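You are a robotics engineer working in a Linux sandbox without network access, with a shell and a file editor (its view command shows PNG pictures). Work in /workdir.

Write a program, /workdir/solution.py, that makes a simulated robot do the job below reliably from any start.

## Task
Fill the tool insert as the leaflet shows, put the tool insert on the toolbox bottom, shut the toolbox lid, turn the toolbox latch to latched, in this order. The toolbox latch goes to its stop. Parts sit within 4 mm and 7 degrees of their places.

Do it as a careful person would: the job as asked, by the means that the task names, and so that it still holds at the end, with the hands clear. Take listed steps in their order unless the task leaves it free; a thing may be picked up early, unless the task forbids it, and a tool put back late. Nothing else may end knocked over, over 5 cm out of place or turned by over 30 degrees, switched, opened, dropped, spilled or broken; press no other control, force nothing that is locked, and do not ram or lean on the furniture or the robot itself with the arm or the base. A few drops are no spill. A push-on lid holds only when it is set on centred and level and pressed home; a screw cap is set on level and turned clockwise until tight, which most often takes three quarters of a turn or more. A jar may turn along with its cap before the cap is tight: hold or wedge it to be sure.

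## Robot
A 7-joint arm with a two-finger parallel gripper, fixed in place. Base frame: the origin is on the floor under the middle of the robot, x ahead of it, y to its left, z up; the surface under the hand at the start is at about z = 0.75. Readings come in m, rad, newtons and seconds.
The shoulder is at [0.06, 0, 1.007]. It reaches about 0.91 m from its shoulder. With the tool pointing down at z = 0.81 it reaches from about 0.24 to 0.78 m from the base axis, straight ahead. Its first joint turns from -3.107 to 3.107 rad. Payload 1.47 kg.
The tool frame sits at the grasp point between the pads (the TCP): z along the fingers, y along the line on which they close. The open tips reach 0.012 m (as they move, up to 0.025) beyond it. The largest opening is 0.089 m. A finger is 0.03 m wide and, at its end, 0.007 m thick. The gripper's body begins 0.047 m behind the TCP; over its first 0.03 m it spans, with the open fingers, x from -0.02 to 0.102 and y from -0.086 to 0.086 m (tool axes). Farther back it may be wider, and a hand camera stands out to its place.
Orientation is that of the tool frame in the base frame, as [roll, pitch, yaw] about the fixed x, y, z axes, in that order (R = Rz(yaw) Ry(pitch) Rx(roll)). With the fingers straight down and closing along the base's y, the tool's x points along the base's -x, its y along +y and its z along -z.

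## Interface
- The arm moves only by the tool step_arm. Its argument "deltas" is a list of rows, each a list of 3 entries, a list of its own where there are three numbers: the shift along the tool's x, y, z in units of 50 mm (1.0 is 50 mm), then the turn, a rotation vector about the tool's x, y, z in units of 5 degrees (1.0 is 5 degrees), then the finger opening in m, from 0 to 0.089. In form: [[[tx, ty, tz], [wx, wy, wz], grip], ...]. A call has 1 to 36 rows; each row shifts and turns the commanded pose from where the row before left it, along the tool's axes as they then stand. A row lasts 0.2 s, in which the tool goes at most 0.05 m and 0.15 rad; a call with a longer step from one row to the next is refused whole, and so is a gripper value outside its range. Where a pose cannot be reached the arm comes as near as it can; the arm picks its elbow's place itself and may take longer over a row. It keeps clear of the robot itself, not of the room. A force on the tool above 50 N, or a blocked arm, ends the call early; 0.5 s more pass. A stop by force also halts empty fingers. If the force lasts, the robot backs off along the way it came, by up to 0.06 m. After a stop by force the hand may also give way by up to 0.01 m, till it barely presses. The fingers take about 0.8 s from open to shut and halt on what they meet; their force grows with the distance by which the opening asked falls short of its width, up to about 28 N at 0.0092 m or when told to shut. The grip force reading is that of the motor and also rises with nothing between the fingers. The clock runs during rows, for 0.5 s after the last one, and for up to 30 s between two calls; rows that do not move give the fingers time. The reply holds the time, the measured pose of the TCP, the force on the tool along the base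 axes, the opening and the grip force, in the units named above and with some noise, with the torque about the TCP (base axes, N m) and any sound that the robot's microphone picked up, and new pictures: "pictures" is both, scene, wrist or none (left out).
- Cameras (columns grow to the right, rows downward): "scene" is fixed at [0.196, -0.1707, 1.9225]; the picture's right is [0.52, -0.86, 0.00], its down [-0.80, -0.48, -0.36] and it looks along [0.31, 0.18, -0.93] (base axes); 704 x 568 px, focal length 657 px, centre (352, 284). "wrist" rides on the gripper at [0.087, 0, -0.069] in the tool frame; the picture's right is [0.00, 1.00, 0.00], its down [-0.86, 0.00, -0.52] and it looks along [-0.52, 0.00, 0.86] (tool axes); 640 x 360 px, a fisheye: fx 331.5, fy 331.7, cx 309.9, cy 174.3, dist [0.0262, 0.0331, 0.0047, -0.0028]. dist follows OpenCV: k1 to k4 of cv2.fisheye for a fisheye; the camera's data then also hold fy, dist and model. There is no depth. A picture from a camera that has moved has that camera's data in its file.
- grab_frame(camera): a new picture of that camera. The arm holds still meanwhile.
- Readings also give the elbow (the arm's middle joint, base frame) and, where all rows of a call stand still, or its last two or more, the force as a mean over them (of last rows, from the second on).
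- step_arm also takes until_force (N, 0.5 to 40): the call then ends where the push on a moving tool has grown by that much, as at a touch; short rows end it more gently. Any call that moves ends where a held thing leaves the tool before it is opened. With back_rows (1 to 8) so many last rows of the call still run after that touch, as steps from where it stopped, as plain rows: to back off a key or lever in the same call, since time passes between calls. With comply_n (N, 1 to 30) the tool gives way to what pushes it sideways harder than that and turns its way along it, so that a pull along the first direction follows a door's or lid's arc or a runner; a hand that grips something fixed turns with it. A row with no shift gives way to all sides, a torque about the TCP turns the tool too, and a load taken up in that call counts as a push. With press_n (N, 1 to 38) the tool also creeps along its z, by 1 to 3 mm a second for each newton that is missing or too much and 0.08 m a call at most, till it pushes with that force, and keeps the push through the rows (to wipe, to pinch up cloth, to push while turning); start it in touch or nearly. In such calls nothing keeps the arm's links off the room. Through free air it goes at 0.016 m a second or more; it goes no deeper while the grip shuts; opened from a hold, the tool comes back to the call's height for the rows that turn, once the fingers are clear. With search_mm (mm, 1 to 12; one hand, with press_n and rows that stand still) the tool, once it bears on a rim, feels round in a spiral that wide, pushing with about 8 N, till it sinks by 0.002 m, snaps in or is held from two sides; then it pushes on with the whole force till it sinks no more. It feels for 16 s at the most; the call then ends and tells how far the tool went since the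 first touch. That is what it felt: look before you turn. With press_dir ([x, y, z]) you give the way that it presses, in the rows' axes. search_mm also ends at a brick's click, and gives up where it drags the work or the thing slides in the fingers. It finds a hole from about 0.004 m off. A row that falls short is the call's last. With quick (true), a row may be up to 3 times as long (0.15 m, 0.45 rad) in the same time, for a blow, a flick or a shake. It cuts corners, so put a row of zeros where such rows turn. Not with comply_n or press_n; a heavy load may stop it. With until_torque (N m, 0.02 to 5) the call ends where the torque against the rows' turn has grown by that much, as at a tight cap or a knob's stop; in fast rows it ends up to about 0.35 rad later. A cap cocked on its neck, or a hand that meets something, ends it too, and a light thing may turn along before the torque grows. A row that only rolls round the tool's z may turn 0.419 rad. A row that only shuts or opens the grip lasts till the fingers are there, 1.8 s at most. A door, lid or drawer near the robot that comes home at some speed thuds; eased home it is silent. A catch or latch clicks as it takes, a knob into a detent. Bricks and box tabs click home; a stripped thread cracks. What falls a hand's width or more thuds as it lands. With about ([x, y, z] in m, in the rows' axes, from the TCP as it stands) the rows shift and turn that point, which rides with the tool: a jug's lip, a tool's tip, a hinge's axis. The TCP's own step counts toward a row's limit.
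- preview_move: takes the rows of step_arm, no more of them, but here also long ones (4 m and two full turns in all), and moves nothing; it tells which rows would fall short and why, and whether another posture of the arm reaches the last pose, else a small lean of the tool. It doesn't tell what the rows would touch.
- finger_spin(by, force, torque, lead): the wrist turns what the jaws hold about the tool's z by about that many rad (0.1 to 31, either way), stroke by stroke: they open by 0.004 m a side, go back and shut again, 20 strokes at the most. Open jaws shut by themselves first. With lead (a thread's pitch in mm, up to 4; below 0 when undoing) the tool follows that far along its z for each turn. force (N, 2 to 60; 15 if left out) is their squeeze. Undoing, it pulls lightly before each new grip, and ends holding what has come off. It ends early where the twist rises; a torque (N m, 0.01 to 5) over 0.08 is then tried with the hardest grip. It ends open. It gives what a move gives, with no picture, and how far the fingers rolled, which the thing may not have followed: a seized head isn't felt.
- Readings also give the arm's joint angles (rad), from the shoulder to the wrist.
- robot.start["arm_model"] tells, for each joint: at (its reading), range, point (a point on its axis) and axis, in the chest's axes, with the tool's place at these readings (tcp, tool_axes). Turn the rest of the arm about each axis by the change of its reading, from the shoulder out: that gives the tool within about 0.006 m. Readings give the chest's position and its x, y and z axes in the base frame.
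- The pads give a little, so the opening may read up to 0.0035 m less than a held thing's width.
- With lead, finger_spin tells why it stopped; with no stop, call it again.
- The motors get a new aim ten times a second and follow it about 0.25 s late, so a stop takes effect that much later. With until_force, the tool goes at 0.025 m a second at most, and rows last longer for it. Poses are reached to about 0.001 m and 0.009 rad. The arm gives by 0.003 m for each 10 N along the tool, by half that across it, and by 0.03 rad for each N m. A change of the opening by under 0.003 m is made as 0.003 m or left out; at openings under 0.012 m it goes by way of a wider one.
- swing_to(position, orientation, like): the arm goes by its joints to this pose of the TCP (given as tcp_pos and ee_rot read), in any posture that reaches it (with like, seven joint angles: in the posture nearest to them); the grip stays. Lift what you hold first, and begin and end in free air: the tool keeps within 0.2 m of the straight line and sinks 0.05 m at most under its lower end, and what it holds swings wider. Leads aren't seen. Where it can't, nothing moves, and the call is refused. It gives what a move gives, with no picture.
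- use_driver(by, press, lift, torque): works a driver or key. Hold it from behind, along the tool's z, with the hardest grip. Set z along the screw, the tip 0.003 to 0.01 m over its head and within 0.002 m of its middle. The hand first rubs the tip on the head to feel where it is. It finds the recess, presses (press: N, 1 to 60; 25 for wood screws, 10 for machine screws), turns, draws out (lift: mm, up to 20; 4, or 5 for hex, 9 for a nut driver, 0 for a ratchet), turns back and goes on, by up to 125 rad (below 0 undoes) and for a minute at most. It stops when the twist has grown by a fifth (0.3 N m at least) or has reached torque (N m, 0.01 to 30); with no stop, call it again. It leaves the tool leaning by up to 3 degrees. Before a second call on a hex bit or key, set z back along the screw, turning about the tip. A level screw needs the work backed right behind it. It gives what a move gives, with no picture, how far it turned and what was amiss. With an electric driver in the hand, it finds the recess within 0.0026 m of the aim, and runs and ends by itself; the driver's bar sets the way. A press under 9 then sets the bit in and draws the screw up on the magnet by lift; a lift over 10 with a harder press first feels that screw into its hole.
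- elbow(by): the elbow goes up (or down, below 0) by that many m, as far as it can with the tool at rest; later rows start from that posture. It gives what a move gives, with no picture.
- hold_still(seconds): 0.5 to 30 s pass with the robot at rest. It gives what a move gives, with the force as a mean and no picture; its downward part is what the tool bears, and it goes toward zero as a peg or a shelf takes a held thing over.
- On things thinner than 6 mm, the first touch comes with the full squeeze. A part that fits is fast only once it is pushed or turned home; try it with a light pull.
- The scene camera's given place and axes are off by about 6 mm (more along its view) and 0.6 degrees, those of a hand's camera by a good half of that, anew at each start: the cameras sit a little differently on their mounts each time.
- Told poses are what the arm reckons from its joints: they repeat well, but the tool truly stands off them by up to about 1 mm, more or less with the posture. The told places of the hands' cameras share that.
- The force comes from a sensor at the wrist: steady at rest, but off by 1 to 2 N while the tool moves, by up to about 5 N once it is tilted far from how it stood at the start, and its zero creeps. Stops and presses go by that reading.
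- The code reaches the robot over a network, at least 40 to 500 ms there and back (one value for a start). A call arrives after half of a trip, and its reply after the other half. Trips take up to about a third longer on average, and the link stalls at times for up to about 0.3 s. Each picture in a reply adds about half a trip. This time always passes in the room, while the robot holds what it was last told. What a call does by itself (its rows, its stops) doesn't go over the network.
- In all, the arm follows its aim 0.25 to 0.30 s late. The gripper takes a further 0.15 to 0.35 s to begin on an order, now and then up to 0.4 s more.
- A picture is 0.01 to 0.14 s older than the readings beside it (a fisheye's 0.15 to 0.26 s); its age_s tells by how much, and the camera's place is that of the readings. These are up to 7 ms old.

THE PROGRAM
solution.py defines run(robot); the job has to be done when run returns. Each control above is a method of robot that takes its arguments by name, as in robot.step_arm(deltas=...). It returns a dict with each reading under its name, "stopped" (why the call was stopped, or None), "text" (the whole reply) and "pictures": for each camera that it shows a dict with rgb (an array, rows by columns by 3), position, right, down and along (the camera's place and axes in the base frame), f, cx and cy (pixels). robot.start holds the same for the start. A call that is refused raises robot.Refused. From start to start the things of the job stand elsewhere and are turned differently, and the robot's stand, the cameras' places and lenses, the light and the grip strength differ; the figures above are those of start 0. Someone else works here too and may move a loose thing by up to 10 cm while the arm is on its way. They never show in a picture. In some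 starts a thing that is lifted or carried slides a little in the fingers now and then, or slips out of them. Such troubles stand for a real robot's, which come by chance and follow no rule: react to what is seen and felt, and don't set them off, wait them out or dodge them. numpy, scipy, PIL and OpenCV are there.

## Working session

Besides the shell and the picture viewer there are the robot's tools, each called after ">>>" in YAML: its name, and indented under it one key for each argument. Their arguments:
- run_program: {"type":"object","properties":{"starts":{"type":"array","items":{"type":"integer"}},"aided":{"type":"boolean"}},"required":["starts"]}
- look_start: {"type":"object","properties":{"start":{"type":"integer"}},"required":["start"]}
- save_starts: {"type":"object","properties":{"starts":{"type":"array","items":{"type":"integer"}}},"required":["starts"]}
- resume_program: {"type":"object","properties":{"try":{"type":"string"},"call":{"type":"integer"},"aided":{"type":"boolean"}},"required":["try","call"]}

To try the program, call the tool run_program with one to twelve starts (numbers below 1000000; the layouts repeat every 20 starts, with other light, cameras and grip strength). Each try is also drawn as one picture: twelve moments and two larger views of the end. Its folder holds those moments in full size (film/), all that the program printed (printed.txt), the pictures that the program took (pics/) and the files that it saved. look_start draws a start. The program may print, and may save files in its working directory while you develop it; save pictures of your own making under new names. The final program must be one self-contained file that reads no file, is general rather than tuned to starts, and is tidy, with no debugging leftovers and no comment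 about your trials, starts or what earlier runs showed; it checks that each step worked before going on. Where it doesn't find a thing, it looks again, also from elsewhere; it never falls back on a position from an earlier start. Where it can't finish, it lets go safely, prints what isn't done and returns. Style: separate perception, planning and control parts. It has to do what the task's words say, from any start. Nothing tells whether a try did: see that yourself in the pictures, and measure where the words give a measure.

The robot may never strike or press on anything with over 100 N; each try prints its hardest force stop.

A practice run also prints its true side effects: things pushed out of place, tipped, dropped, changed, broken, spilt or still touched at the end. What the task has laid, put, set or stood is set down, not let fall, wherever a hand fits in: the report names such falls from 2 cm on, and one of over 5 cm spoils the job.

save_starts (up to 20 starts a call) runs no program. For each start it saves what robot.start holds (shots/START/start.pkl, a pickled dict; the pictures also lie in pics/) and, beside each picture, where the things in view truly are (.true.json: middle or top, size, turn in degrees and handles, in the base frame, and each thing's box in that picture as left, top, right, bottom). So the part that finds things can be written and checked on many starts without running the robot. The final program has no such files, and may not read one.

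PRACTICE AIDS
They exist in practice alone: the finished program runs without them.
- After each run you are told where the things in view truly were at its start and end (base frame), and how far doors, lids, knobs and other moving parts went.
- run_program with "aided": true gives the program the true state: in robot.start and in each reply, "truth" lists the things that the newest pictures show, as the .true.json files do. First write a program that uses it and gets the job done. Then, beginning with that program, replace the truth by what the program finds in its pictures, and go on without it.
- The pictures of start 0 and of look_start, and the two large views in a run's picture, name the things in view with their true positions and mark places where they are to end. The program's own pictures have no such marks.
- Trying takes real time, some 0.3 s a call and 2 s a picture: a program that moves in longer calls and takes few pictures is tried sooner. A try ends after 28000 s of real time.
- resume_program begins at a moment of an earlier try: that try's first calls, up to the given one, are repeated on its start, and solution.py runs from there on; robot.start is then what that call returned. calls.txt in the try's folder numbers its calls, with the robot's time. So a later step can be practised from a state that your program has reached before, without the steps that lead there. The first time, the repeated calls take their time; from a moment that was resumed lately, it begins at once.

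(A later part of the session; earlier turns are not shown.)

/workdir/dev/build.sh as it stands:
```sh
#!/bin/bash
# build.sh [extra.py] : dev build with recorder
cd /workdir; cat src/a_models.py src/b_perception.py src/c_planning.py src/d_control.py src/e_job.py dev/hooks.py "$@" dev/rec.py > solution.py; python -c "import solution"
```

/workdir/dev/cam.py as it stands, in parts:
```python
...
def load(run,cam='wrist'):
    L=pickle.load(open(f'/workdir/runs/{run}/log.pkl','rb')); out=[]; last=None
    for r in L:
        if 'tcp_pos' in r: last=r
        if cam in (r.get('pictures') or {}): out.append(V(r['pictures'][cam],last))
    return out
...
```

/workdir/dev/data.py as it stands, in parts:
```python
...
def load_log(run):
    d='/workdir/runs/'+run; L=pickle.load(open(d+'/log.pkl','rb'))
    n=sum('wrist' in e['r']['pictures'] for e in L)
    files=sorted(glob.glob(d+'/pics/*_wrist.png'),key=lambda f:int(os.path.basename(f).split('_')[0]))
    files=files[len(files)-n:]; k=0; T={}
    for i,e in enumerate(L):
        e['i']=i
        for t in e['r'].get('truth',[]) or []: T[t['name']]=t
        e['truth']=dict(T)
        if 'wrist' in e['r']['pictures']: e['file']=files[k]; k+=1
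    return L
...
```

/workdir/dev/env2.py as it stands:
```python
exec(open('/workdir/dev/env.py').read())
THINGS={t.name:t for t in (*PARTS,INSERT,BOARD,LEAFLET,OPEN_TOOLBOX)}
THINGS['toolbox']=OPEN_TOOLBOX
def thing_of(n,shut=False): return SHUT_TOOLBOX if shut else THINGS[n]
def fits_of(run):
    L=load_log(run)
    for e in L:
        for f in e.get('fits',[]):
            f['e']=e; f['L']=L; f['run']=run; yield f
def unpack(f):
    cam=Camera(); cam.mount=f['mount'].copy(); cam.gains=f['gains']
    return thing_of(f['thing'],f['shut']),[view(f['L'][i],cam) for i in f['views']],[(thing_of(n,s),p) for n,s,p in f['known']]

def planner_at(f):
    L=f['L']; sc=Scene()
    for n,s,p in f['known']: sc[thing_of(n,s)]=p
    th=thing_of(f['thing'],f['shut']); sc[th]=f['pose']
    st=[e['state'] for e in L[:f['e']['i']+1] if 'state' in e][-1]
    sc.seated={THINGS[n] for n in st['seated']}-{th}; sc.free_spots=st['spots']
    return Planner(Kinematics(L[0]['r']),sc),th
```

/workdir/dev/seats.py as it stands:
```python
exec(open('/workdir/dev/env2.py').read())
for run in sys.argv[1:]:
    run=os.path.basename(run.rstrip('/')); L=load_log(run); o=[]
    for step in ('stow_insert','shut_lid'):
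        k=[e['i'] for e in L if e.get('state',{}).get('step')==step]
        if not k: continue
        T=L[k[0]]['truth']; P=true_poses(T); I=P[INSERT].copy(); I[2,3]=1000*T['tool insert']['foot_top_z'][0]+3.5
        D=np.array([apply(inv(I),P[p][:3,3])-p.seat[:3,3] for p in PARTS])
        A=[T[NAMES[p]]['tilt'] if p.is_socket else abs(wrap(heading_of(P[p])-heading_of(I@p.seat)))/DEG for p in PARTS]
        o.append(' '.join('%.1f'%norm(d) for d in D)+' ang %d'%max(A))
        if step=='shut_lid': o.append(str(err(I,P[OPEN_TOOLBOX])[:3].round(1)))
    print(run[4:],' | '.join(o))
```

View /workdir/v/b.png

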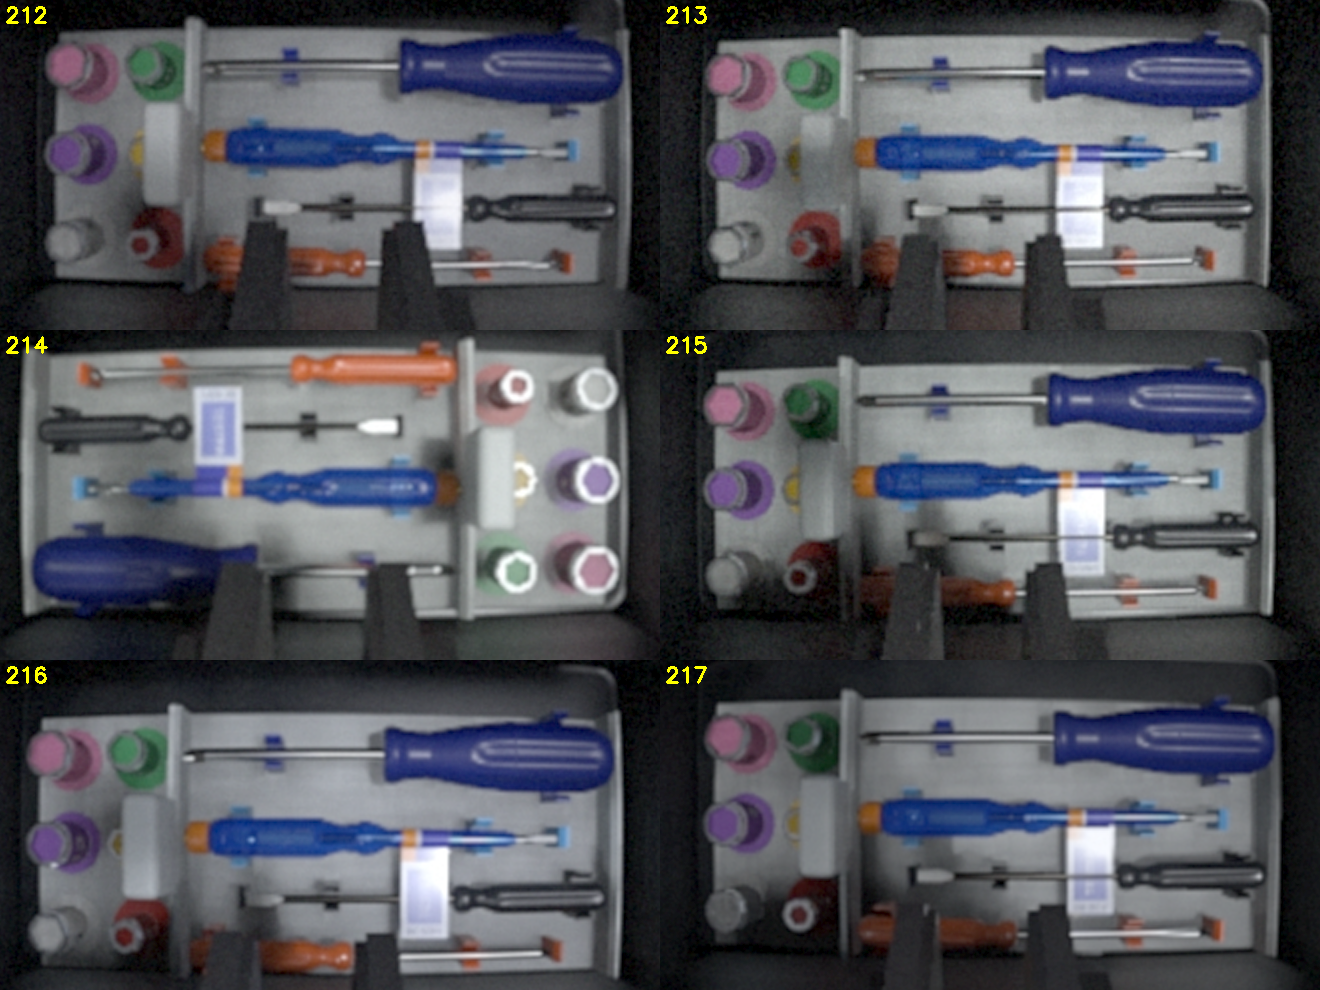

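View /workdir/v/a.png

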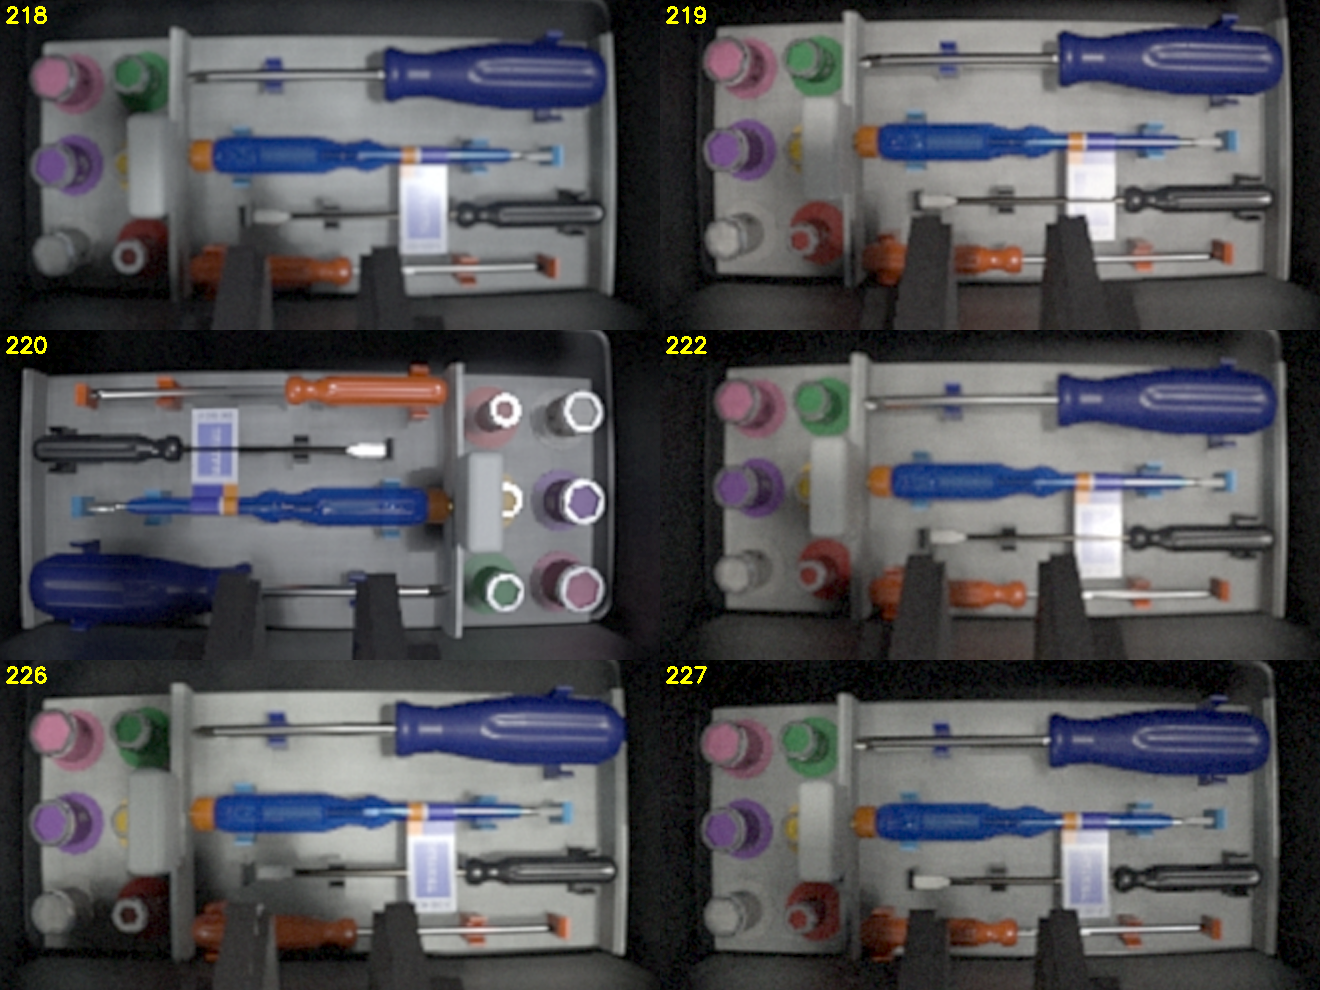

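```bash
cd /workdir; cat > dev/strip.py <<'EOF'
# strip.py RUN from to [step]: montage of the program's pictures
import sys,glob,json,os,numpy as np,cv2
run,a,b=sys.argv[1],int(sys.argv[2]),int(sys.argv[3]); st=int(sys.argv[4]) if len(sys.argv)>4 else 1
fs=[f for f in sorted(glob.glob('/workdir/runs/'+run+'/pics/*_wrist.png')) if a<=int(os.path.basename(f)[:3])<=b][::st]
n=len(fs); cols=3 if n<=12 else 4 if n<=24 else 6; w=1320//cols; h=w*9//16; T=[]
for f in fs:
    t=cv2.resize(cv2.imread(f),(w,h),interpolation=cv2.INTER_AREA); t=(255*(t/255.0)**0.75).astype(np.uint8)
    cv2.putText(t,os.path.basename(f)[:3],(3,16),0,0.55,(0,255,255),2); T.append(t)
while len(T)%cols: T.append(0*T[0])
cv2.imwrite('/workdir/v/a.png',np.vstack([np.hstack(T[i:i+cols]) for i in range(0,len(T),cols)])); print(n)
EOF
python dev/strip.py 036_start214 140 215; cp v/a.png v/b.png; python dev/strip.py 036_start214 385 460; head -5 runs/036_start214/calls.txt; cat runs/036_start214/printed.txt
```

```text
21
27
1 3.2 s swing_to
2 4.8 s step_arm
3 7.7 s swing_to
4 10.2 s step_arm
5 13.2 s swing_to
Setback: the fingers didn't get hold of the green socket
Setback: the open toolbox isn't where it was
Done.
```

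View /workdir/v/b.png

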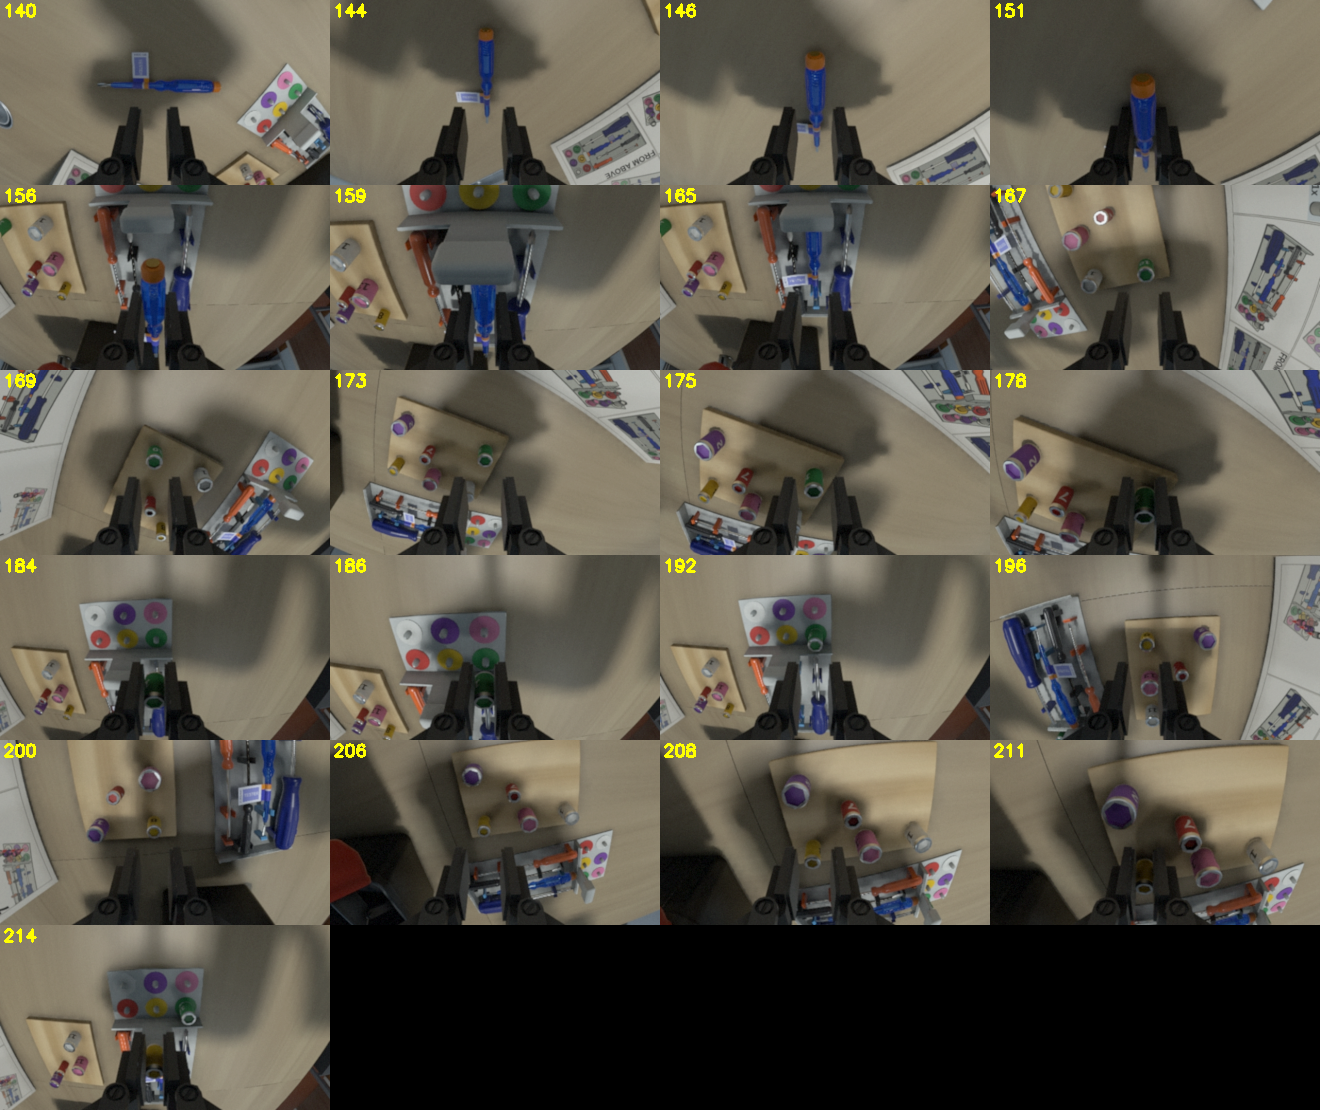

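View /workdir/v/a.png

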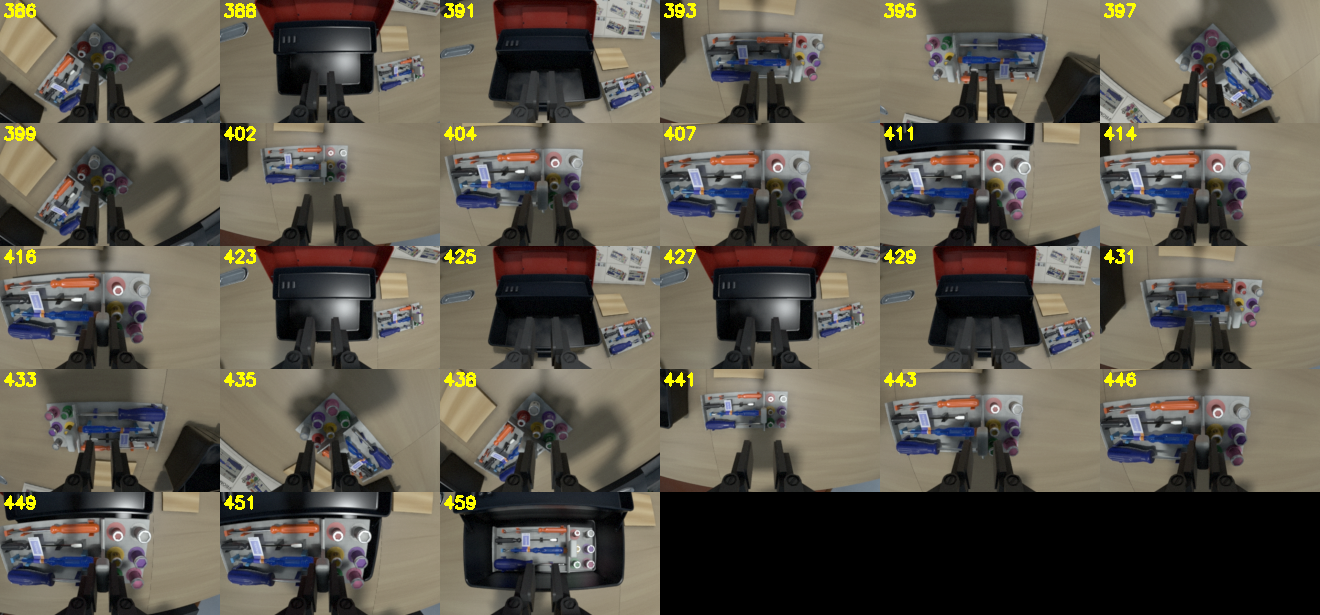

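```bash
cd /workdir; python dev/strip.py 036_start214 212 300; cp v/a.png v/b.png; python dev/strip.py 036_start214 301 385
```

```text
25
25
```

View /workdir/v/b.png

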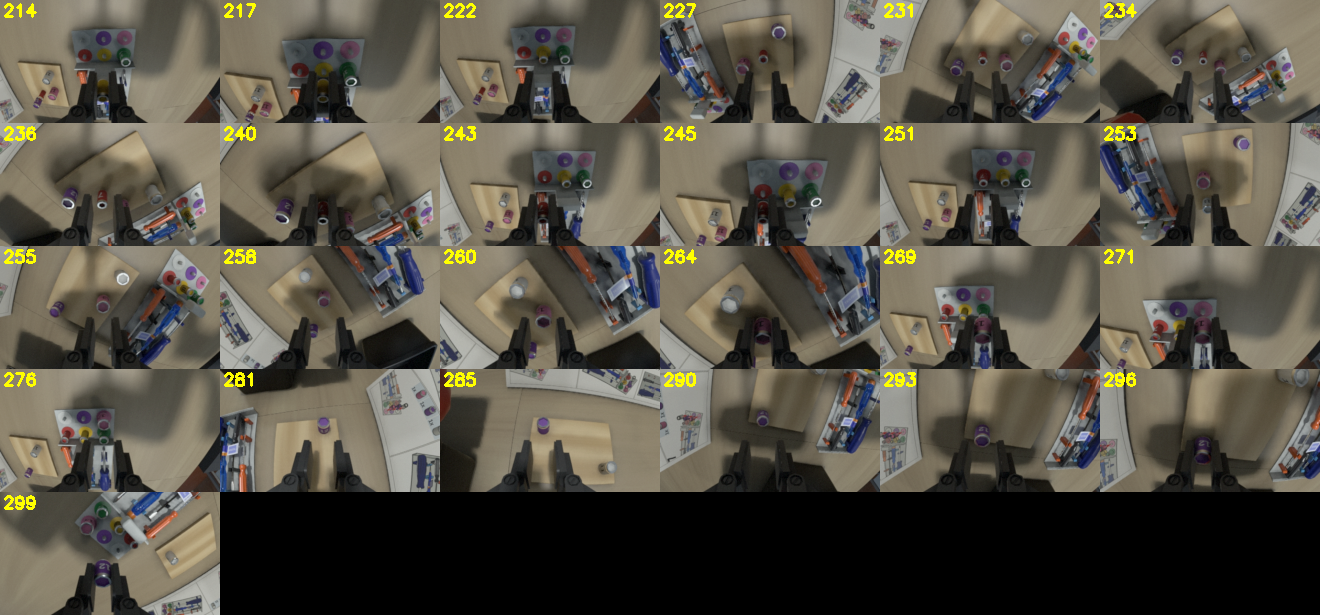

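View /workdir/v/a.png

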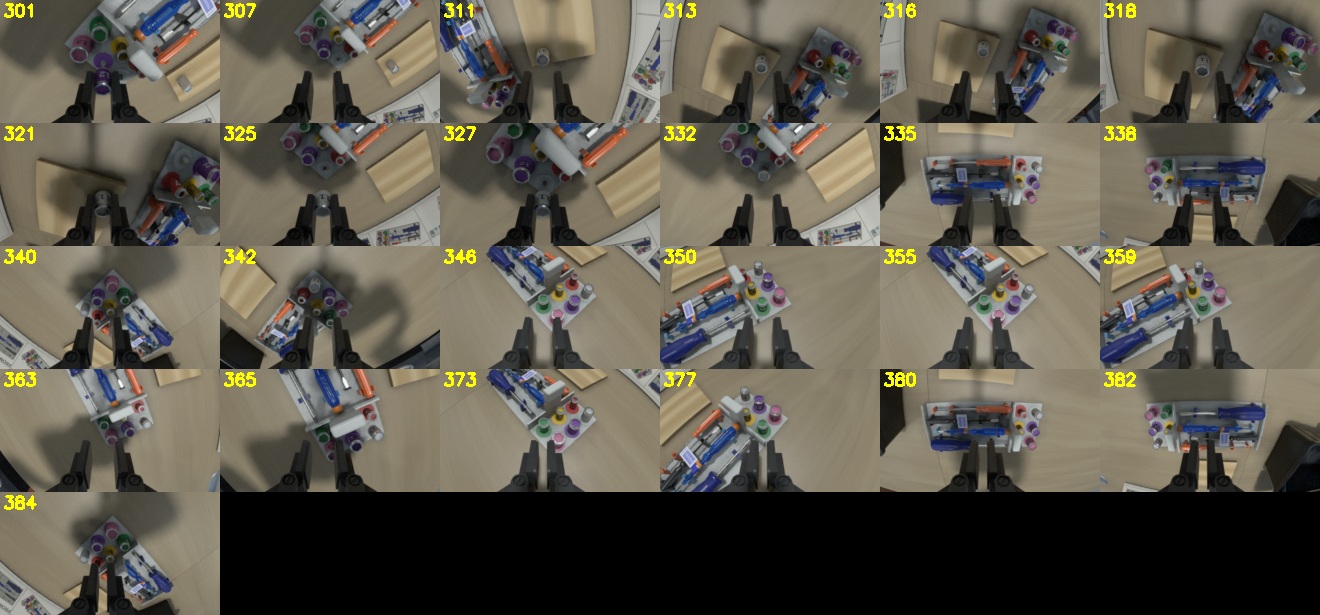

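```bash
cd /workdir; dev/build.sh
```

```text
(no output)
```

>>> run_program:
  starts: [214,220,222,226]
  aided: true

```text
start 214: the program ran to its end; ended at 1378 s after 448 calls; force stops 0; side effects: none; picture: runs/037_start214/film.png
truly, at the start (base frame, m): tool insert middle [0.584, 0.093, 0.782], turned -87.0 degrees; big cross-head screwdriver middle [0.532, -0.142, 0.76], turned -73.0 degrees; mains tester screwdriver middle [0.656, -0.136, 0.756], turned -55.0 degrees; slim flat screwdriver middle [0.621, -0.27, 0.755], turned -157.0 degrees; slim cross-head screwdriver middle [0.542, -0.349, 0.755], turned 12.0 degrees; red wrench socket middle [0.729, 0.118, 0.771], turned -15.0 degrees; yellow wrench socket middle [0.699, 0.154, 0.771], turned -93.0 degrees; green wrench socket middle [0.751, 0.059, 0.771], turned -93.0 degrees; white wrench socket middle [0.695, 0.062, 0.771], turned -93.0 degrees; purple wrench socket middle [0.755, 0.151, 0.771], turned -93.0 degrees; pink wrench socket middle [0.697, 0.108, 0.771], turned -93.0 degrees; toolbox bottom top [0.639, 0.391, 0.754], turned -97.0 degrees; toolbox lid middle [0.784, 0.373, 0.897], turned to 120.0 degrees (shut 0.0, open 120.0); toolbox latch middle [0.574, 0.399, 0.81], turned to 160.0 degrees (shut 0.0, open 160.0)
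truly, at the end (base frame, m): toolbox lid middle [0.65, 0.387, 0.871], turned to -0.0 degrees (shut 0.0, open 120.0); toolbox latch middle [0.569, 0.396, 0.846], turned to -0.0 degrees (shut 0.0, open 160.0); toolbox handle middle [0.679, 0.383, 0.88], turned to -0.0 degrees (shut 0.0, open 90.0); toolbox middle [0.647, 0.387, 0.797], turned -97.0 degrees
truly, parts that move: toolbox lid turns from 0 (shut) to 120 (open) degrees: 120 at the start, -0 to 120 on the way, -0 at the end; toolbox latch turns from 0 (shut) to 160 (open) degrees: 160 at the start, -0 to 160 on the way, -0 at the end; right tray link turns from 0 (shut) to 120 (open) degrees: 120 at the start, -0 to 120 on the way, -0 at the end; toolbox tray turns from 0 (shut) to 120 (open) degrees: 120 at the start, -0 to 120 on the way, -0 at the end; tester flag label turns from 0 (shut) to 170 (open) degrees: 4 at the start, -4.9 to 4.1 on the way, -4.6 at the end; left tray link turns from 0 (shut) to 120 (open) degrees: 120 at the start, 120 to 120 on the way, 120 at the end; toolbox handle turns from 0 (shut) to 90 (open) degrees: -0 at the start, -0 to -0 on the way, -0 at the end
Setback: the fingers have no room
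Setback: the pink socket slipped out of the fingers
Done.

start 220: the program ran to its end; ended at 957 s after 362 calls; force stops 0; side effects: none; picture: runs/037_start220/film.png
truly, at the start (base frame, m): tool insert middle [0.482, 0.04, 0.782], turned -17.0 degrees; big cross-head screwdriver middle [0.495, -0.257, 0.76], turned -97.0 degrees; mains tester screwdriver middle [0.589, -0.204, 0.756], turned -58.0 degrees; slim flat screwdriver middle [0.622, -0.36, 0.755], turned -75.0 degrees; slim cross-head screwdriver middle [0.499, -0.47, 0.755], turned 47.0 degrees; red wrench socket middle [0.681, 0.008, 0.771], turned 12.0 degrees; yellow wrench socket middle [0.667, 0.046, 0.771], turned 28.0 degrees; green wrench socket middle [0.698, -0.041, 0.771], turned -90.0 degrees; white wrench socket middle [0.642, -0.041, 0.771], turned -90.0 degrees; purple wrench socket middle [0.718, 0.011, 0.771], turned 109.0 degrees; pink wrench socket middle [0.642, 0.005, 0.771], turned -90.0 degrees; toolbox lid middle [0.685, 0.293, 0.897], turned to 120.0 degrees (shut 0.0, open 120.0); toolbox latch middle [0.481, 0.35, 0.81], turned to 160.0 degrees (shut 0.0, open 160.0); right tray link middle [0.56, 0.193, 0.851], turned to 120.0 degrees (shut 0.0, open 120.0)
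truly, at the end (base frame, m): toolbox lid middle [0.557, 0.329, 0.871], turned to -0.0 degrees (shut 0.0, open 120.0); toolbox latch middle [0.479, 0.351, 0.846], turned to -0.0 degrees (shut 0.0, open 160.0); toolbox handle middle [0.585, 0.321, 0.88], turned to -0.0 degrees (shut 0.0, open 90.0); toolbox middle [0.554, 0.33, 0.797], turned -106.0 degrees
truly, parts that move: toolbox lid turns from 0 (shut) to 120 (open) degrees: 120 at the start, -0 to 120 on the way, -0 at the end; toolbox latch turns from 0 (shut) to 160 (open) degrees: 160 at the start, -0 to 160 on the way, -0 at the end; right tray link turns from 0 (shut) to 120 (open) degrees: 120 at the start, -0 to 120 on the way, -0 at the end; toolbox tray turns from 0 (shut) to 120 (open) degrees: 120 at the start, -0 to 120 on the way, -0 at the end; tester flag label turns from 0 (shut) to 170 (open) degrees: 4 at the start, -3.2 to 4.1 on the way, -2.8 at the end; left tray link turns from 0 (shut) to 120 (open) degrees: 120 at the start, -0 to 120 on the way, -0 at the end; toolbox handle turns from 0 (shut) to 90 (open) degrees: -0 at the start, -0 to -0 on the way, -0 at the end
Done.

start 222: the program ran to its end; ended at 1163 s after 416 calls; force stops 0; side effects: none; picture: runs/037_start222/film.png
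truly, at the start (base frame, m): tool insert middle [0.527, 0.045, 0.782], turned 90.0 degrees; big cross-head screwdriver middle [0.502, -0.182, 0.76], turned -93.0 degrees; mains tester screwdriver middle [0.574, -0.19, 0.756], turned -73.0 degrees; slim flat screwdriver middle [0.459, -0.279, 0.755], turned 94.0 degrees; slim cross-head screwdriver middle [0.585, -0.398, 0.755], turned 35.0 degrees; red wrench socket middle [0.698, 0.055, 0.771], turned -90.0 degrees; yellow wrench socket middle [0.656, 0.046, 0.771], turned -173.0 degrees; green wrench socket middle [0.719, 0.009, 0.771], turned 134.0 degrees; white wrench socket middle [0.623, 0.022, 0.771], turned -10.0 degrees; purple wrench socket middle [0.74, 0.102, 0.758], turned 91.0 degrees; pink wrench socket middle [0.673, 0.085, 0.771], turned 21.0 degrees; toolbox bottom top [0.589, 0.385, 0.754], turned -100.0 degrees; toolbox lid middle [0.732, 0.359, 0.897], turned to 120.0 degrees (shut 0.0, open 120.0); toolbox latch middle [0.524, 0.396, 0.81], turned to 160.0 degrees (shut 0.0, open 160.0); right tray link middle [0.618, 0.247, 0.851], turned to 120.0 degrees (shut 0.0, open 120.0)
truly, at the end (base frame, m): toolbox lid middle [0.597, 0.382, 0.871], turned to -0.0 degrees (shut 0.0, open 120.0); toolbox latch middle [0.517, 0.395, 0.846], turned to -0.0 degrees (shut 0.0, open 160.0); toolbox handle middle [0.626, 0.377, 0.88], turned to -0.0 degrees (shut 0.0, open 90.0); toolbox middle [0.594, 0.382, 0.797], turned -99.0 degrees
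truly, parts that move: toolbox lid turns from 0 (shut) to 120 (open) degrees: 120 at the start, -0 to 120 on the way, -0 at the end; toolbox latch turns from 0 (shut) to 160 (open) degrees: 160 at the start, -0 to 160 on the way, -0 at the end; right tray link turns from 0 (shut) to 120 (open) degrees: 120 at the start, -0 to 120 on the way, -0 at the end; toolbox tray turns from 0 (shut) to 120 (open) degrees: 120 at the start, -0 to 120 on the way, -0 at the end; tester flag label turns from 0 (shut) to 170 (open) degrees: 4 at the start, -5.3 to 4.1 on the way, -4.9 at the end; left tray link turns from 0 (shut) to 120 (open) degrees: 120 at the start, 120 to 120 on the way, 120 at the end; toolbox handle turns from 0 (shut) to 90 (open) degrees: -0 at the start, -0 to -0 on the way, -0 at the end
Done.

start 226: the program ran to its end; ended at 969 s after 388 calls; force stops 0; side effects: none; picture: runs/037_start226/film.png
truly, at the start (base frame, m): tool insert middle [0.529, 0.008, 0.782], turned -83.0 degrees; big cross-head screwdriver middle [0.491, -0.21, 0.76], turned -78.0 degrees; mains tester screwdriver middle [0.619, -0.248, 0.756], turned -73.0 degrees; slim flat screwdriver middle [0.489, -0.421, 0.755], turned 45.0 degrees; slim cross-head screwdriver middle [0.631, -0.493, 0.755], turned 39.0 degrees; red wrench socket middle [0.698, 0.005, 0.771], turned -90.0 degrees; yellow wrench socket middle [0.642, 0.051, 0.771], turned -90.0 degrees; green wrench socket middle [0.698, -0.041, 0.771], turned -90.0 degrees; white wrench socket middle [0.631, -0.039, 0.771], turned -110.0 degrees; purple wrench socket middle [0.698, 0.051, 0.771], turned -90.0 degrees; pink wrench socket middle [0.642, 0.005, 0.771], turned -90.0 degrees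; toolbox bottom top [0.566, 0.331, 0.754], turned -63.0 degrees; toolbox lid middle [0.696, 0.398, 0.897], turned to 120.0 degrees (shut 0.0, open 120.0); toolbox latch middle [0.507, 0.301, 0.81], turned to 160.0 degrees (shut 0.0, open 160.0)
truly, at the end (base frame, m): toolbox lid middle [0.576, 0.337, 0.871], turned to -0.0 degrees (shut 0.0, open 120.0); toolbox latch middle [0.503, 0.3, 0.846], turned to -0.0 degrees (shut 0.0, open 160.0); toolbox handle middle [0.602, 0.35, 0.88], turned to -0.0 degrees (shut 0.0, open 90.0); toolbox middle [0.573, 0.335, 0.797], turned -63.0 degrees
truly, parts that move: toolbox lid turns from 0 (shut) to 120 (open) degrees: 120 at the start, -0 to 120 on the way, -0 at the end; toolbox latch turns from 0 (shut) to 160 (open) degrees: 160 at the start, -0 to 160 on the way, -0 at the end; toolbox tray turns from 0 (shut) to 120 (open) degrees: 120 at the start, -0 to 120 on the way, -0 at the end; right tray link turns from 0 (shut) to 120 (open) degrees: 120 at the start, -0 to 120 on the way, -0 at the end; tester flag label turns from 0 (shut) to 170 (open) degrees: 4 at the start, -7 to 4.1 on the way, -6.6 at the end; left tray link turns from 0 (shut) to 120 (open) degrees: 120 at the start, -0 to 120 on the way, -0 at the end; toolbox handle turns from 0 (shut) to 90 (open) degrees: -0 at the start, -0 to -0 on the way, -0 at the end
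Done.
```

```bash
cd /workdir; export OMP_NUM_THREADS=1 OPENBLAS_NUM_THREADS=1; grep "real s" runs/037_*/p.txt; python dev/seats.py runs/037_* 2>&1 | cut -c1-200 | tail; grep -n "== \|!!" runs/037_start214/p.txt | cut -c1-120 | sed -n 20,90p | tr '\n' ';'; echo; grep -c FAIL runs/037_*/p.txt
```

```text
runs/037_start214/p.txt:real s 3286
runs/037_start220/p.txt:real s 2546
runs/037_start222/p.txt:real s 2910
runs/037_start226/p.txt:real s 2653
start214 2.1 1.8 0.9 1.1 1.3 0.8 0.9 0.7 0.7 0.8 ang 0 | 2.7 1.9 0.7 1.1 0.4 0.8 1.0 0.6 0.9 1.2 ang 0 | [4.  0.5 6.5]
start220 2.0 0.7 0.7 1.3 1.2 0.8 0.8 1.0 0.7 1.0 ang 0 | 2.5 0.5 0.8 0.9 0.6 0.7 1.0 0.5 0.8 0.6 ang 0 | [ 2.2 -0.4  6.5]
start222 2.4 0.6 0.9 0.6 1.0 1.0 1.0 1.0 1.0 0.8 ang 0 | 2.0 1.3 1.1 1.2 0.8 1.0 0.6 1.1 1.1 1.4 ang 0 | [ 2.1 -0.6  6.5]
start226 1.6 1.1 1.3 1.4 0.8 0.9 0.8 1.0 1.2 1.4 ang 0 | 1.8 0.9 0.8 1.4 0.6 1.0 0.8 0.6 0.6 0.9 ang 0 | [3.6 0.4 6.5]
185:== put  @107 slim cross-head screwdriver;205:== seat mains tester @118 ;206:== find mains tester @118 ;212:== take mains tester  @122 ;227:== put  @132 mains tester;247:== seat green socket @143 ;248:== find green socket @143 ;262:== take green socket  @147 ;275:== put  @156 green socket;302:== seat yellow socket @172 ;303:== find yellow socket @172 ;320:== take yellow socket  @180 ;335:== put  @191 yellow socket;353:== seat red socket @200 ;354:== find red socket @200 ;370:== take red socket  @208 ;383:== put  @217 red socket;401:== seat pink socket @226 ;402:== find pink socket @226 ;412:== take pink socket  @230 ;425:== put  @239 pink socket;434:!! SETBACK the pink socket slipped out of the fingers @244;435:== back_off  @244 ;438:== seat pink socket @246 ;439:== find pink socket @246 ;456:== take pink socket  @256 ;472:== put  @268 pink socket;487:==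 seat pink socket @277 ;488:== find pink socket @277 ;496:== take pink socket  @281 ;509:== put  @290 pink socket;527:== seat purple socket @299 ;528:== find purple socket @299 ;542:== take purple socket  @307 ;557:== put  @318 purple socket;575:== seat white socket @327 ;576:== find white socket @327 ;586:== take white socket  @333 ;599:== put  @342 white socket;617:== find tool insert @351 ;638:== stow_insert  @359 ;639:== find open toolbox @359 ;645:== fill_insert  @363 ;646:== find tool insert @363 ;667:== take tool insert  @371 ;680:== put  @380 tool insert;709:== shut_lid  @391 ;710:== find open toolbox @391 ;716:== lead open toolbox   @395 ;734:== turn_latch  @410 ;735:== find shut toolbox @410 ;741:== lead shut toolbox   @414 ;762:== lead shut toolbox   @432 ;775:== find shut toolbox @443 ;
runs/037_start214/p.txt:11
runs/037_start220/p.txt:0
runs/037_start222/p.txt:6
runs/037_start226/p.txt:1
```

```bash
cd /workdir; grep -n "FAIL" runs/037_*/p.txt | cut -c1-190; sed -E 's/ q \[[^]]*\]//' runs/037_start214/p.txt | sed -n '100,190p' | grep -v "swing" | cut -c1-170 | head -80
```

```text
runs/037_start214/p.txt:41:  fit fit_nea board FAIL [51 47] c0.79 s0.7 [ 3.   7.4 -0.   0.   0.   1.4]
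runs/037_start214/p.txt:113:  fit fit_nea slim flat  FAIL [36 38] c0.17 s1.5 [ 0.4 -4.1 -0.   0.   0.  -2.8]
runs/037_start214/p.txt:115:  fit fit_nea slim flat  FAIL
runs/037_start214/p.txt:118:  fit fit_nea slim flat  FAIL
runs/037_start214/p.txt:191:  fit fit_amo slim cross FAIL [39] c0.62 s0.0 [-0.   0.7 -0.1 -0.  -0.1 -0.6]
runs/037_start214/p.txt:233:  fit fit_amo mains test FAIL [28] c0.50 s0.0 [ 0.1 -0.5  0.3 -0.   0.1  0.2]
runs/037_start214/p.txt:258:  fit fit_nea purple soc FAIL
runs/037_start214/p.txt:430:  fit track_i pink socke FAIL [44] c0.72 s0.0 [-0.7  0.  -1.7  0.1 -1.7  0. ]
runs/037_start214/p.txt:446:  fit fit_nea pink socke FAIL [27 23] c0.66 s0.1 [0.4 0.4 1.4 0.  0.  0. ]
runs/037_start214/p.txt:561:  fit fit_amo purple soc FAIL [45] c0.73 s0.0 [-0.3 -0.2 -1.1 -0.1 -0.2 -0. ]
runs/037_start214/p.txt:685:  fit keep_up open toolb FAIL
runs/037_start222/p.txt:41:  fit fit_nea board FAIL [69 40] c0.83 s0.5 [ 3.2 -0.2  0.  -0.   0.   4.4]
runs/037_start222/p.txt:80:  fit fit_amo big cross- FAIL [39] c0.89 s0.0 [-0.2  0.6 -1.1  0.  -0.4 -0.4]
runs/037_start222/p.txt:154:  fit fit_amo slim cross FAIL [34] c0.44 s0.0 [-0.3 -0.1 -0.1  0.  -0.   0.4]
runs/037_start222/p.txt:433:  fit track_i purple soc FAIL [47] c0.33 s0.0 [-0.1 -0.7 -0.9 -0.   0.8 -1.2]
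runs/037_start222/p.txt:434:  fit fit_amo purple soc FAIL [45] c0.33 s0.0 [-0.  -0.7 -0.6 -0.  -0.6 -1.2]
runs/037_start222/p.txt:635:  fit track_i tool inser FAIL [29] c0.93 s0.0 [ 0.9  0.3  0.9 -0.5  0.   0.8]
runs/037_start226/p.txt:572:  fit track_i tool inser FAIL [27] c0.86 s0.0 [ 1.7 -0.3  0.5 -0.3  0.6  1.3]
   #59 step_ 3  t 205.2 [845.2, -139.1, 901.3] F [0.27, 0.15, 0.32] g 32.0 0.2 PIC  
  fit fit_nea slim flat  ok [52] c0.25 s0.0 [ 2.3  0.1 -0.  -0.   0.   0.2]
  detect slim flat  NONE 0.8s
!! SETBACK the fingers have no room @59
== back_off  @59 
   #60 step_ 8 {'until_force': 10} t 218.3 [817.1, -121.2, 923.4] F [-0.3, 0.3, 0.5] g 32.0 0.1   
== seat slim flat screwdriver @60 
== find slim flat screwdriver @60 
   #62 step_ 3  t 225.0 [843.6, -253.3, 901.6] F [0.13, -0.05, 0.27] g 32.0 0.1 PIC  
   #64 step_ 3  t 230.0 [832.1, -176.2, 901.5] F [0.31, -0.01, 0.47] g 32.0 0.0 PIC  
  fit fit_nea slim flat  FAIL [36 38] c0.17 s1.5 [ 0.4 -4.1 -0.   0.   0.  -2.8]
  detect slim flat  [76] c0.56 s0.0 [1026.5  -91.8  755.4] 85/0 0.8s
  fit fit_nea slim flat  FAIL
   #66 step_ 3  t 235.3 [737.8, 0.2, 948.8] F [0.06, -0.4, 0.05] g 32.0 0.1 PIC  
  fit fit_nea slim flat  FAIL
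  detect slim flat  [95] c0.91 s0.0 [ 618.2 -272.4  755.4] -156/0 1.0s
   #68 step_ 3  t 241.6 [619.9, -275.6, 850.0] F [0.04, -0.27, -0.08] g 32.0 0.0 PIC  
   #70 step_ 3  t 248.4 [616.8, -269.4, 849.9] F [0.02, -0.42, -0.29] g 32.0 0.0 PIC  
  fit fit_nea slim flat  ok [86 79] c0.91 s0.1 [-1.3 -0.1  0.  -0.   0.3  0. ]
  fit fit_nea slim cross ok [99 93] c0.86 s0.2 [-2.2 -0.   0.5  0.  -0.2  0.1]
== take slim flat screwdriver  @70 
   #71 step_ 4  t 251.8 [616.8, -269.4, 849.9] F [0.03, -0.45, -0.26] g 20.7 0.0   
   #73 step_ 3  t 260.2 [652.3, -257.5, 847.0] F [0.3, -0.39, -0.49] g 20.7 0.0 PIC  
  fit keep_up slim flat  ok [73] c1.00 s0.0 [-0.2 -0.4  0.  -0.  -0.  -0.1]
   #74 step_ 12 {'until_force': 5} t 263.9 [652.6, -257.2, 800.6] F [0.1, -0.4, -0.1] g 20.7 0.0   
   #75 step_ 3  t 265.6 [652.6, -257.2, 801.0] F [0.09, -0.31, -0.02] g 20.7 0.0 PIC  
  fit keep_up slim flat  ok [73] c1.00 s0.0 [-0.6 -0.   0.  -0.   0.   0. ]
   #76 step_ 17 {'until_force': 5} t 270.3 [652.5, -257.1, 775.7] F [0.2, -0.3, -0.2] g 20.7 0.0   
   #77 step_ 4 {'until_force': 3.5} t 272.1 [652.5, -257.3, 774.8] F [-0.3, -0.4, 2.3] g 20.7 0.0   
   #78 step_ 4  t 274.8 [652.5, -257.3, 774.7] F [-0.17, -0.4, 2.66] g 12.0 26.0   
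   #79 step_ 3  t 276.4 [652.5, -257.3, 774.7] F [-0.17, -0.4, 2.71] g 12.0 25.9 PIC  
  fit track_i slim flat  ok [70] c1.00 s0.0 [-0.2 -0.6 -0.1 -0.   0.1 -0.1]
  fit fit_amo slim flat  ok [71] c1.00 s0.0 [-0.2 -0.3 -0.1 -0.   0.1  0.4]
   #80 step_ 13  t 280.4 [652.4, -257.5, 843.2] F [0.2, -0.3, -0.5] g 12.0 25.5   
== put  @80 slim flat screwdriver
   #84 step_ 3  t 288.3 [600.4, 169.3, 858.3] F [0.17, -0.44, -0.28] g 11.5 26.1 PIC  
  fit track_i slim flat  ok [62] c1.00 s0.0 [ 0.1  1.3  0.7  0.  -0.4  0.6]
  fit fit_amo slim flat  ok [61] c1.00 s0.0 [ 0.1  0.   0.6  0.  -0.4 -1.3]
  fit keep_up tool inser ok [80] c0.75 s0.0 [ 0.  -0.4  0.  -0.   0.  -0.1]
   #85 step_ 12 {'until_force': 5} t 292.3 [600.0, 169.7, 813.5] F [0.2, -0.3, -0.4] g 11.5 25.6   
   #86 step_ 3  t 293.9 [600.0, 169.6, 813.4] F [0.14, -0.36, -0.39] g 11.5 25.5 PIC  
  fit track_i slim flat  ok [78] c1.00 s0.0 [-0.2  0.2 -0.5  0.  -0.3 -0.3]
  fit fit_amo slim flat  ok [78] c1.00 s0.0 [-0.2  0.5 -0.4  0.  -0.3  0.1]
  fit keep_up tool inser ok [75] c0.75 s0.0 [-0.2 -0.4  0.   0.   0.  -0. ]
   #87 step_ 9 {'until_force': 5} t 297.2 [600.5, 169.5, 800.9] F [0.2, -0.3, -0.1] g 11.5 25.1   
   #88 step_ 27 {'until_force': 3.5} t 303.9 [600.5, 169.9, 787.0] F [0.2, -0.2, 0.4] g 11.5 25.4  ["stopped in row 27: the force on the tool changed by as much as was as
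   #89 step_ 4  t 306.2 [600.5, 169.9, 787.1] F [0.09, -0.24, 0.01] g 16.3 0.0   
   #90 step_ 13  t 309.8 [600.8, 169.2, 857.3] F [0.2, -0.4, -0.2] g 16.3 0.1   
   #91 step_ 3  t 311.4 [600.8, 169.2, 857.0] F [0.19, -0.26, -0.1] g 16.3 0.0 PIC  
  fit keep_up tool inser ok [72] c0.53 s0.0 [-0.1 -0.3 -0.   0.   0.   0.2]
  fit track_i slim flat  ok [85] c1.00 s0.0 [ 0.9  0.1 -0.  -0.   0.1 -0.1]
== seat slim cross-head screwdriver @91 
== find slim cross-head screwdriver @91 
   #95 step_ 3  t 322.1 [539.6, -347.3, 849.6] F [-0.11, -0.4, -0.22] g 16.3 0.1 PIC  
   #97 step_ 3  t 329.0 [540.8, -353.2, 850.0] F [0.11, -0.28, -0.05] g 16.3 0.1 PIC  
  fit fit_nea slim cross ok [81 81] c0.76 s0.2 [ 0.3  0.3  0.2 -0.  -0.4 -0. ]
== take slim cross-head screwdriver  @97 
   #98 step_ 4  t 331.7 [540.8, -353.2, 850.0] F [0.11, -0.26, -0.04] g 21.2 0.1   
   #100 step_ 3  t 336.4 [509.8, -356.7, 849.1] F [0.13, -0.79, -0.28] g 21.2 0.1 PIC  
  fit keep_up slim cross ok [95] c0.89 s0.0 [ 0.4 -0.1 -0.  -0.   0.  -0. ]
   #101 step_ 12 {'until_force': 5} t 340.0 [510.5, -357.0, 803.7] F [0.1, -0.6, -0.1] g 21.2 0.1   
   #102 step_ 3  t 341.6 [510.5, -357.0, 804.2] F [0.09, -0.64, -0.11] g 21.2 0.1 PIC  
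  fit keep_up slim cross ok [95] c0.84 s0.0 [-0.2  0.1  0.  -0.   0.  -0.1]
   #103 step_ 17 {'until_force': 5} t 346.4 [509.3, -356.6, 779.9] F [0.5, -0.6, -0.6] g 21.2 0.1   
   #104 step_ 4 {'until_force': 3.5} t 348.2 [509.4, -356.8, 778.1] F [0.1, -0.6, -0.3] g 21.2 0.1   
   #105 step_ 4  t 350.4 [510.0, -356.8, 779.7] F [-0.16, 0.11, 1.51] g 11.3 28.1   
   #106 step_ 3  t 352.1 [509.9, -356.9, 779.7] F [0.0, 0.05, 2.08] g 11.3 27.7 PIC  
  fit track_i slim cross ok [74] c0.51 s0.0 [-0.8 -1.4 -0.2  0.1 -0.2  1. ]
  fit fit_amo slim cross ok [76] c0.51 s0.0 [-0.8 -0.6 -0.2  0.1 -0.1 -0.4]
   #107 step_ 13  t 356.1 [509.1, -357.3, 847.6] F [-0.1, -0.5, -0.2] g 11.3 27.7   
== put  @107 slim cross-head screwdriver
   #111 step_ 3  t 362.5 [624.4, 79.3, 861.4] F [0.14, -0.13, -0.24] g 11.3 28.1 PIC  
  fit track_i slim cross ok [87] c0.65 s0.0 [-0.1  1.6 -0.1 -0.2 -0.2  0.1]
```

```bash
cd /workdir; grep -n "^def \|^class " src/b_perception.py | tr '\n' ';'; echo; awk '/^def track\(/,/^def search/' src/b_perception.py | head -150
```

```text
5:class Camera:;20:def tint(rgb):;26:def between(values, low, high, soft):;30:def colour_chance(tints, colour):;46:class View:;111:def hides(thing, points, eye):;121:def silhouette(piece, eye, spacing):;137:def outline_of(thing, eye):;159:def visible_outline(thing, pose, view, known):;166:def find_edges(view, outline, reach):;198:class Fit:;210:def is_sure(fit):;214:def twist_rows(gradients, points, pose):;220:def fit_outline(thing, guess, views, leeway, reach=8.0, known=(), axes=None, mount_leeway=(0,) * 6):;261:def colour_share(view, colour, points, known):;267:def showing(thing, pose, views, known):;271:def well_shown(thing, pose, views, known):;277:def colour_match(thing, pose, views, known):;292:def track(thing, guess, views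, leeway, reach=8.0, known=(), axes=None, least=0.5):;302:def search(thing, rest, views, area, cell, known=(), count=3):;339:def square_around(point, half):;343:def end_for_end(part, pose):;353:def beyond(thing, point, known):;359:def grounds(point, known):;366:def settle(part, fit, known):;379:def wide_apart(views, point):;385:def best_aligned(thing, poses, shifts, views, known):;400:def align_socket(socket, guess, views, known, spread):;407:def fit_near(thing, guess, views, known, in_depth):;416:def locate(thing, guess, views, known):;428:def locate_on_cradles(screwdriver, guess, views, known):;439:def calibrate(camera, thing, guess, views):;462:def track_in_hand(thing, pose, view, pads, known, resting):;483:def track_in_seat(part, seat, views, known):;491:def guesses_for(part, views, area, known):;513:def detect(thing, views, area, known):;526:def hex_evidence(socket, pose, view):;544:def hex_first(socket, pose, views):;553:def tab_is_covered(pose, views):;559:def bare_table(views, spots):;
def track(thing, guess, views, leeway, reach=8.0, known=(), axes=None, least=0.5):
    """The thing's fit near the guess, or None if the views don't show it there."""
    views = showing(thing, guess, views, known)
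    if not views:
        return None
    fit = fit_outline(thing, guess, views, leeway, reach, known, axes)
    fit.colour = colour_match(thing, fit.pose, views, known)
    return fit if min(fit.support) >= least and fit.strain < 2.5 else None


def search(thing, rest, views, area, cell, known=(), count=3):
```

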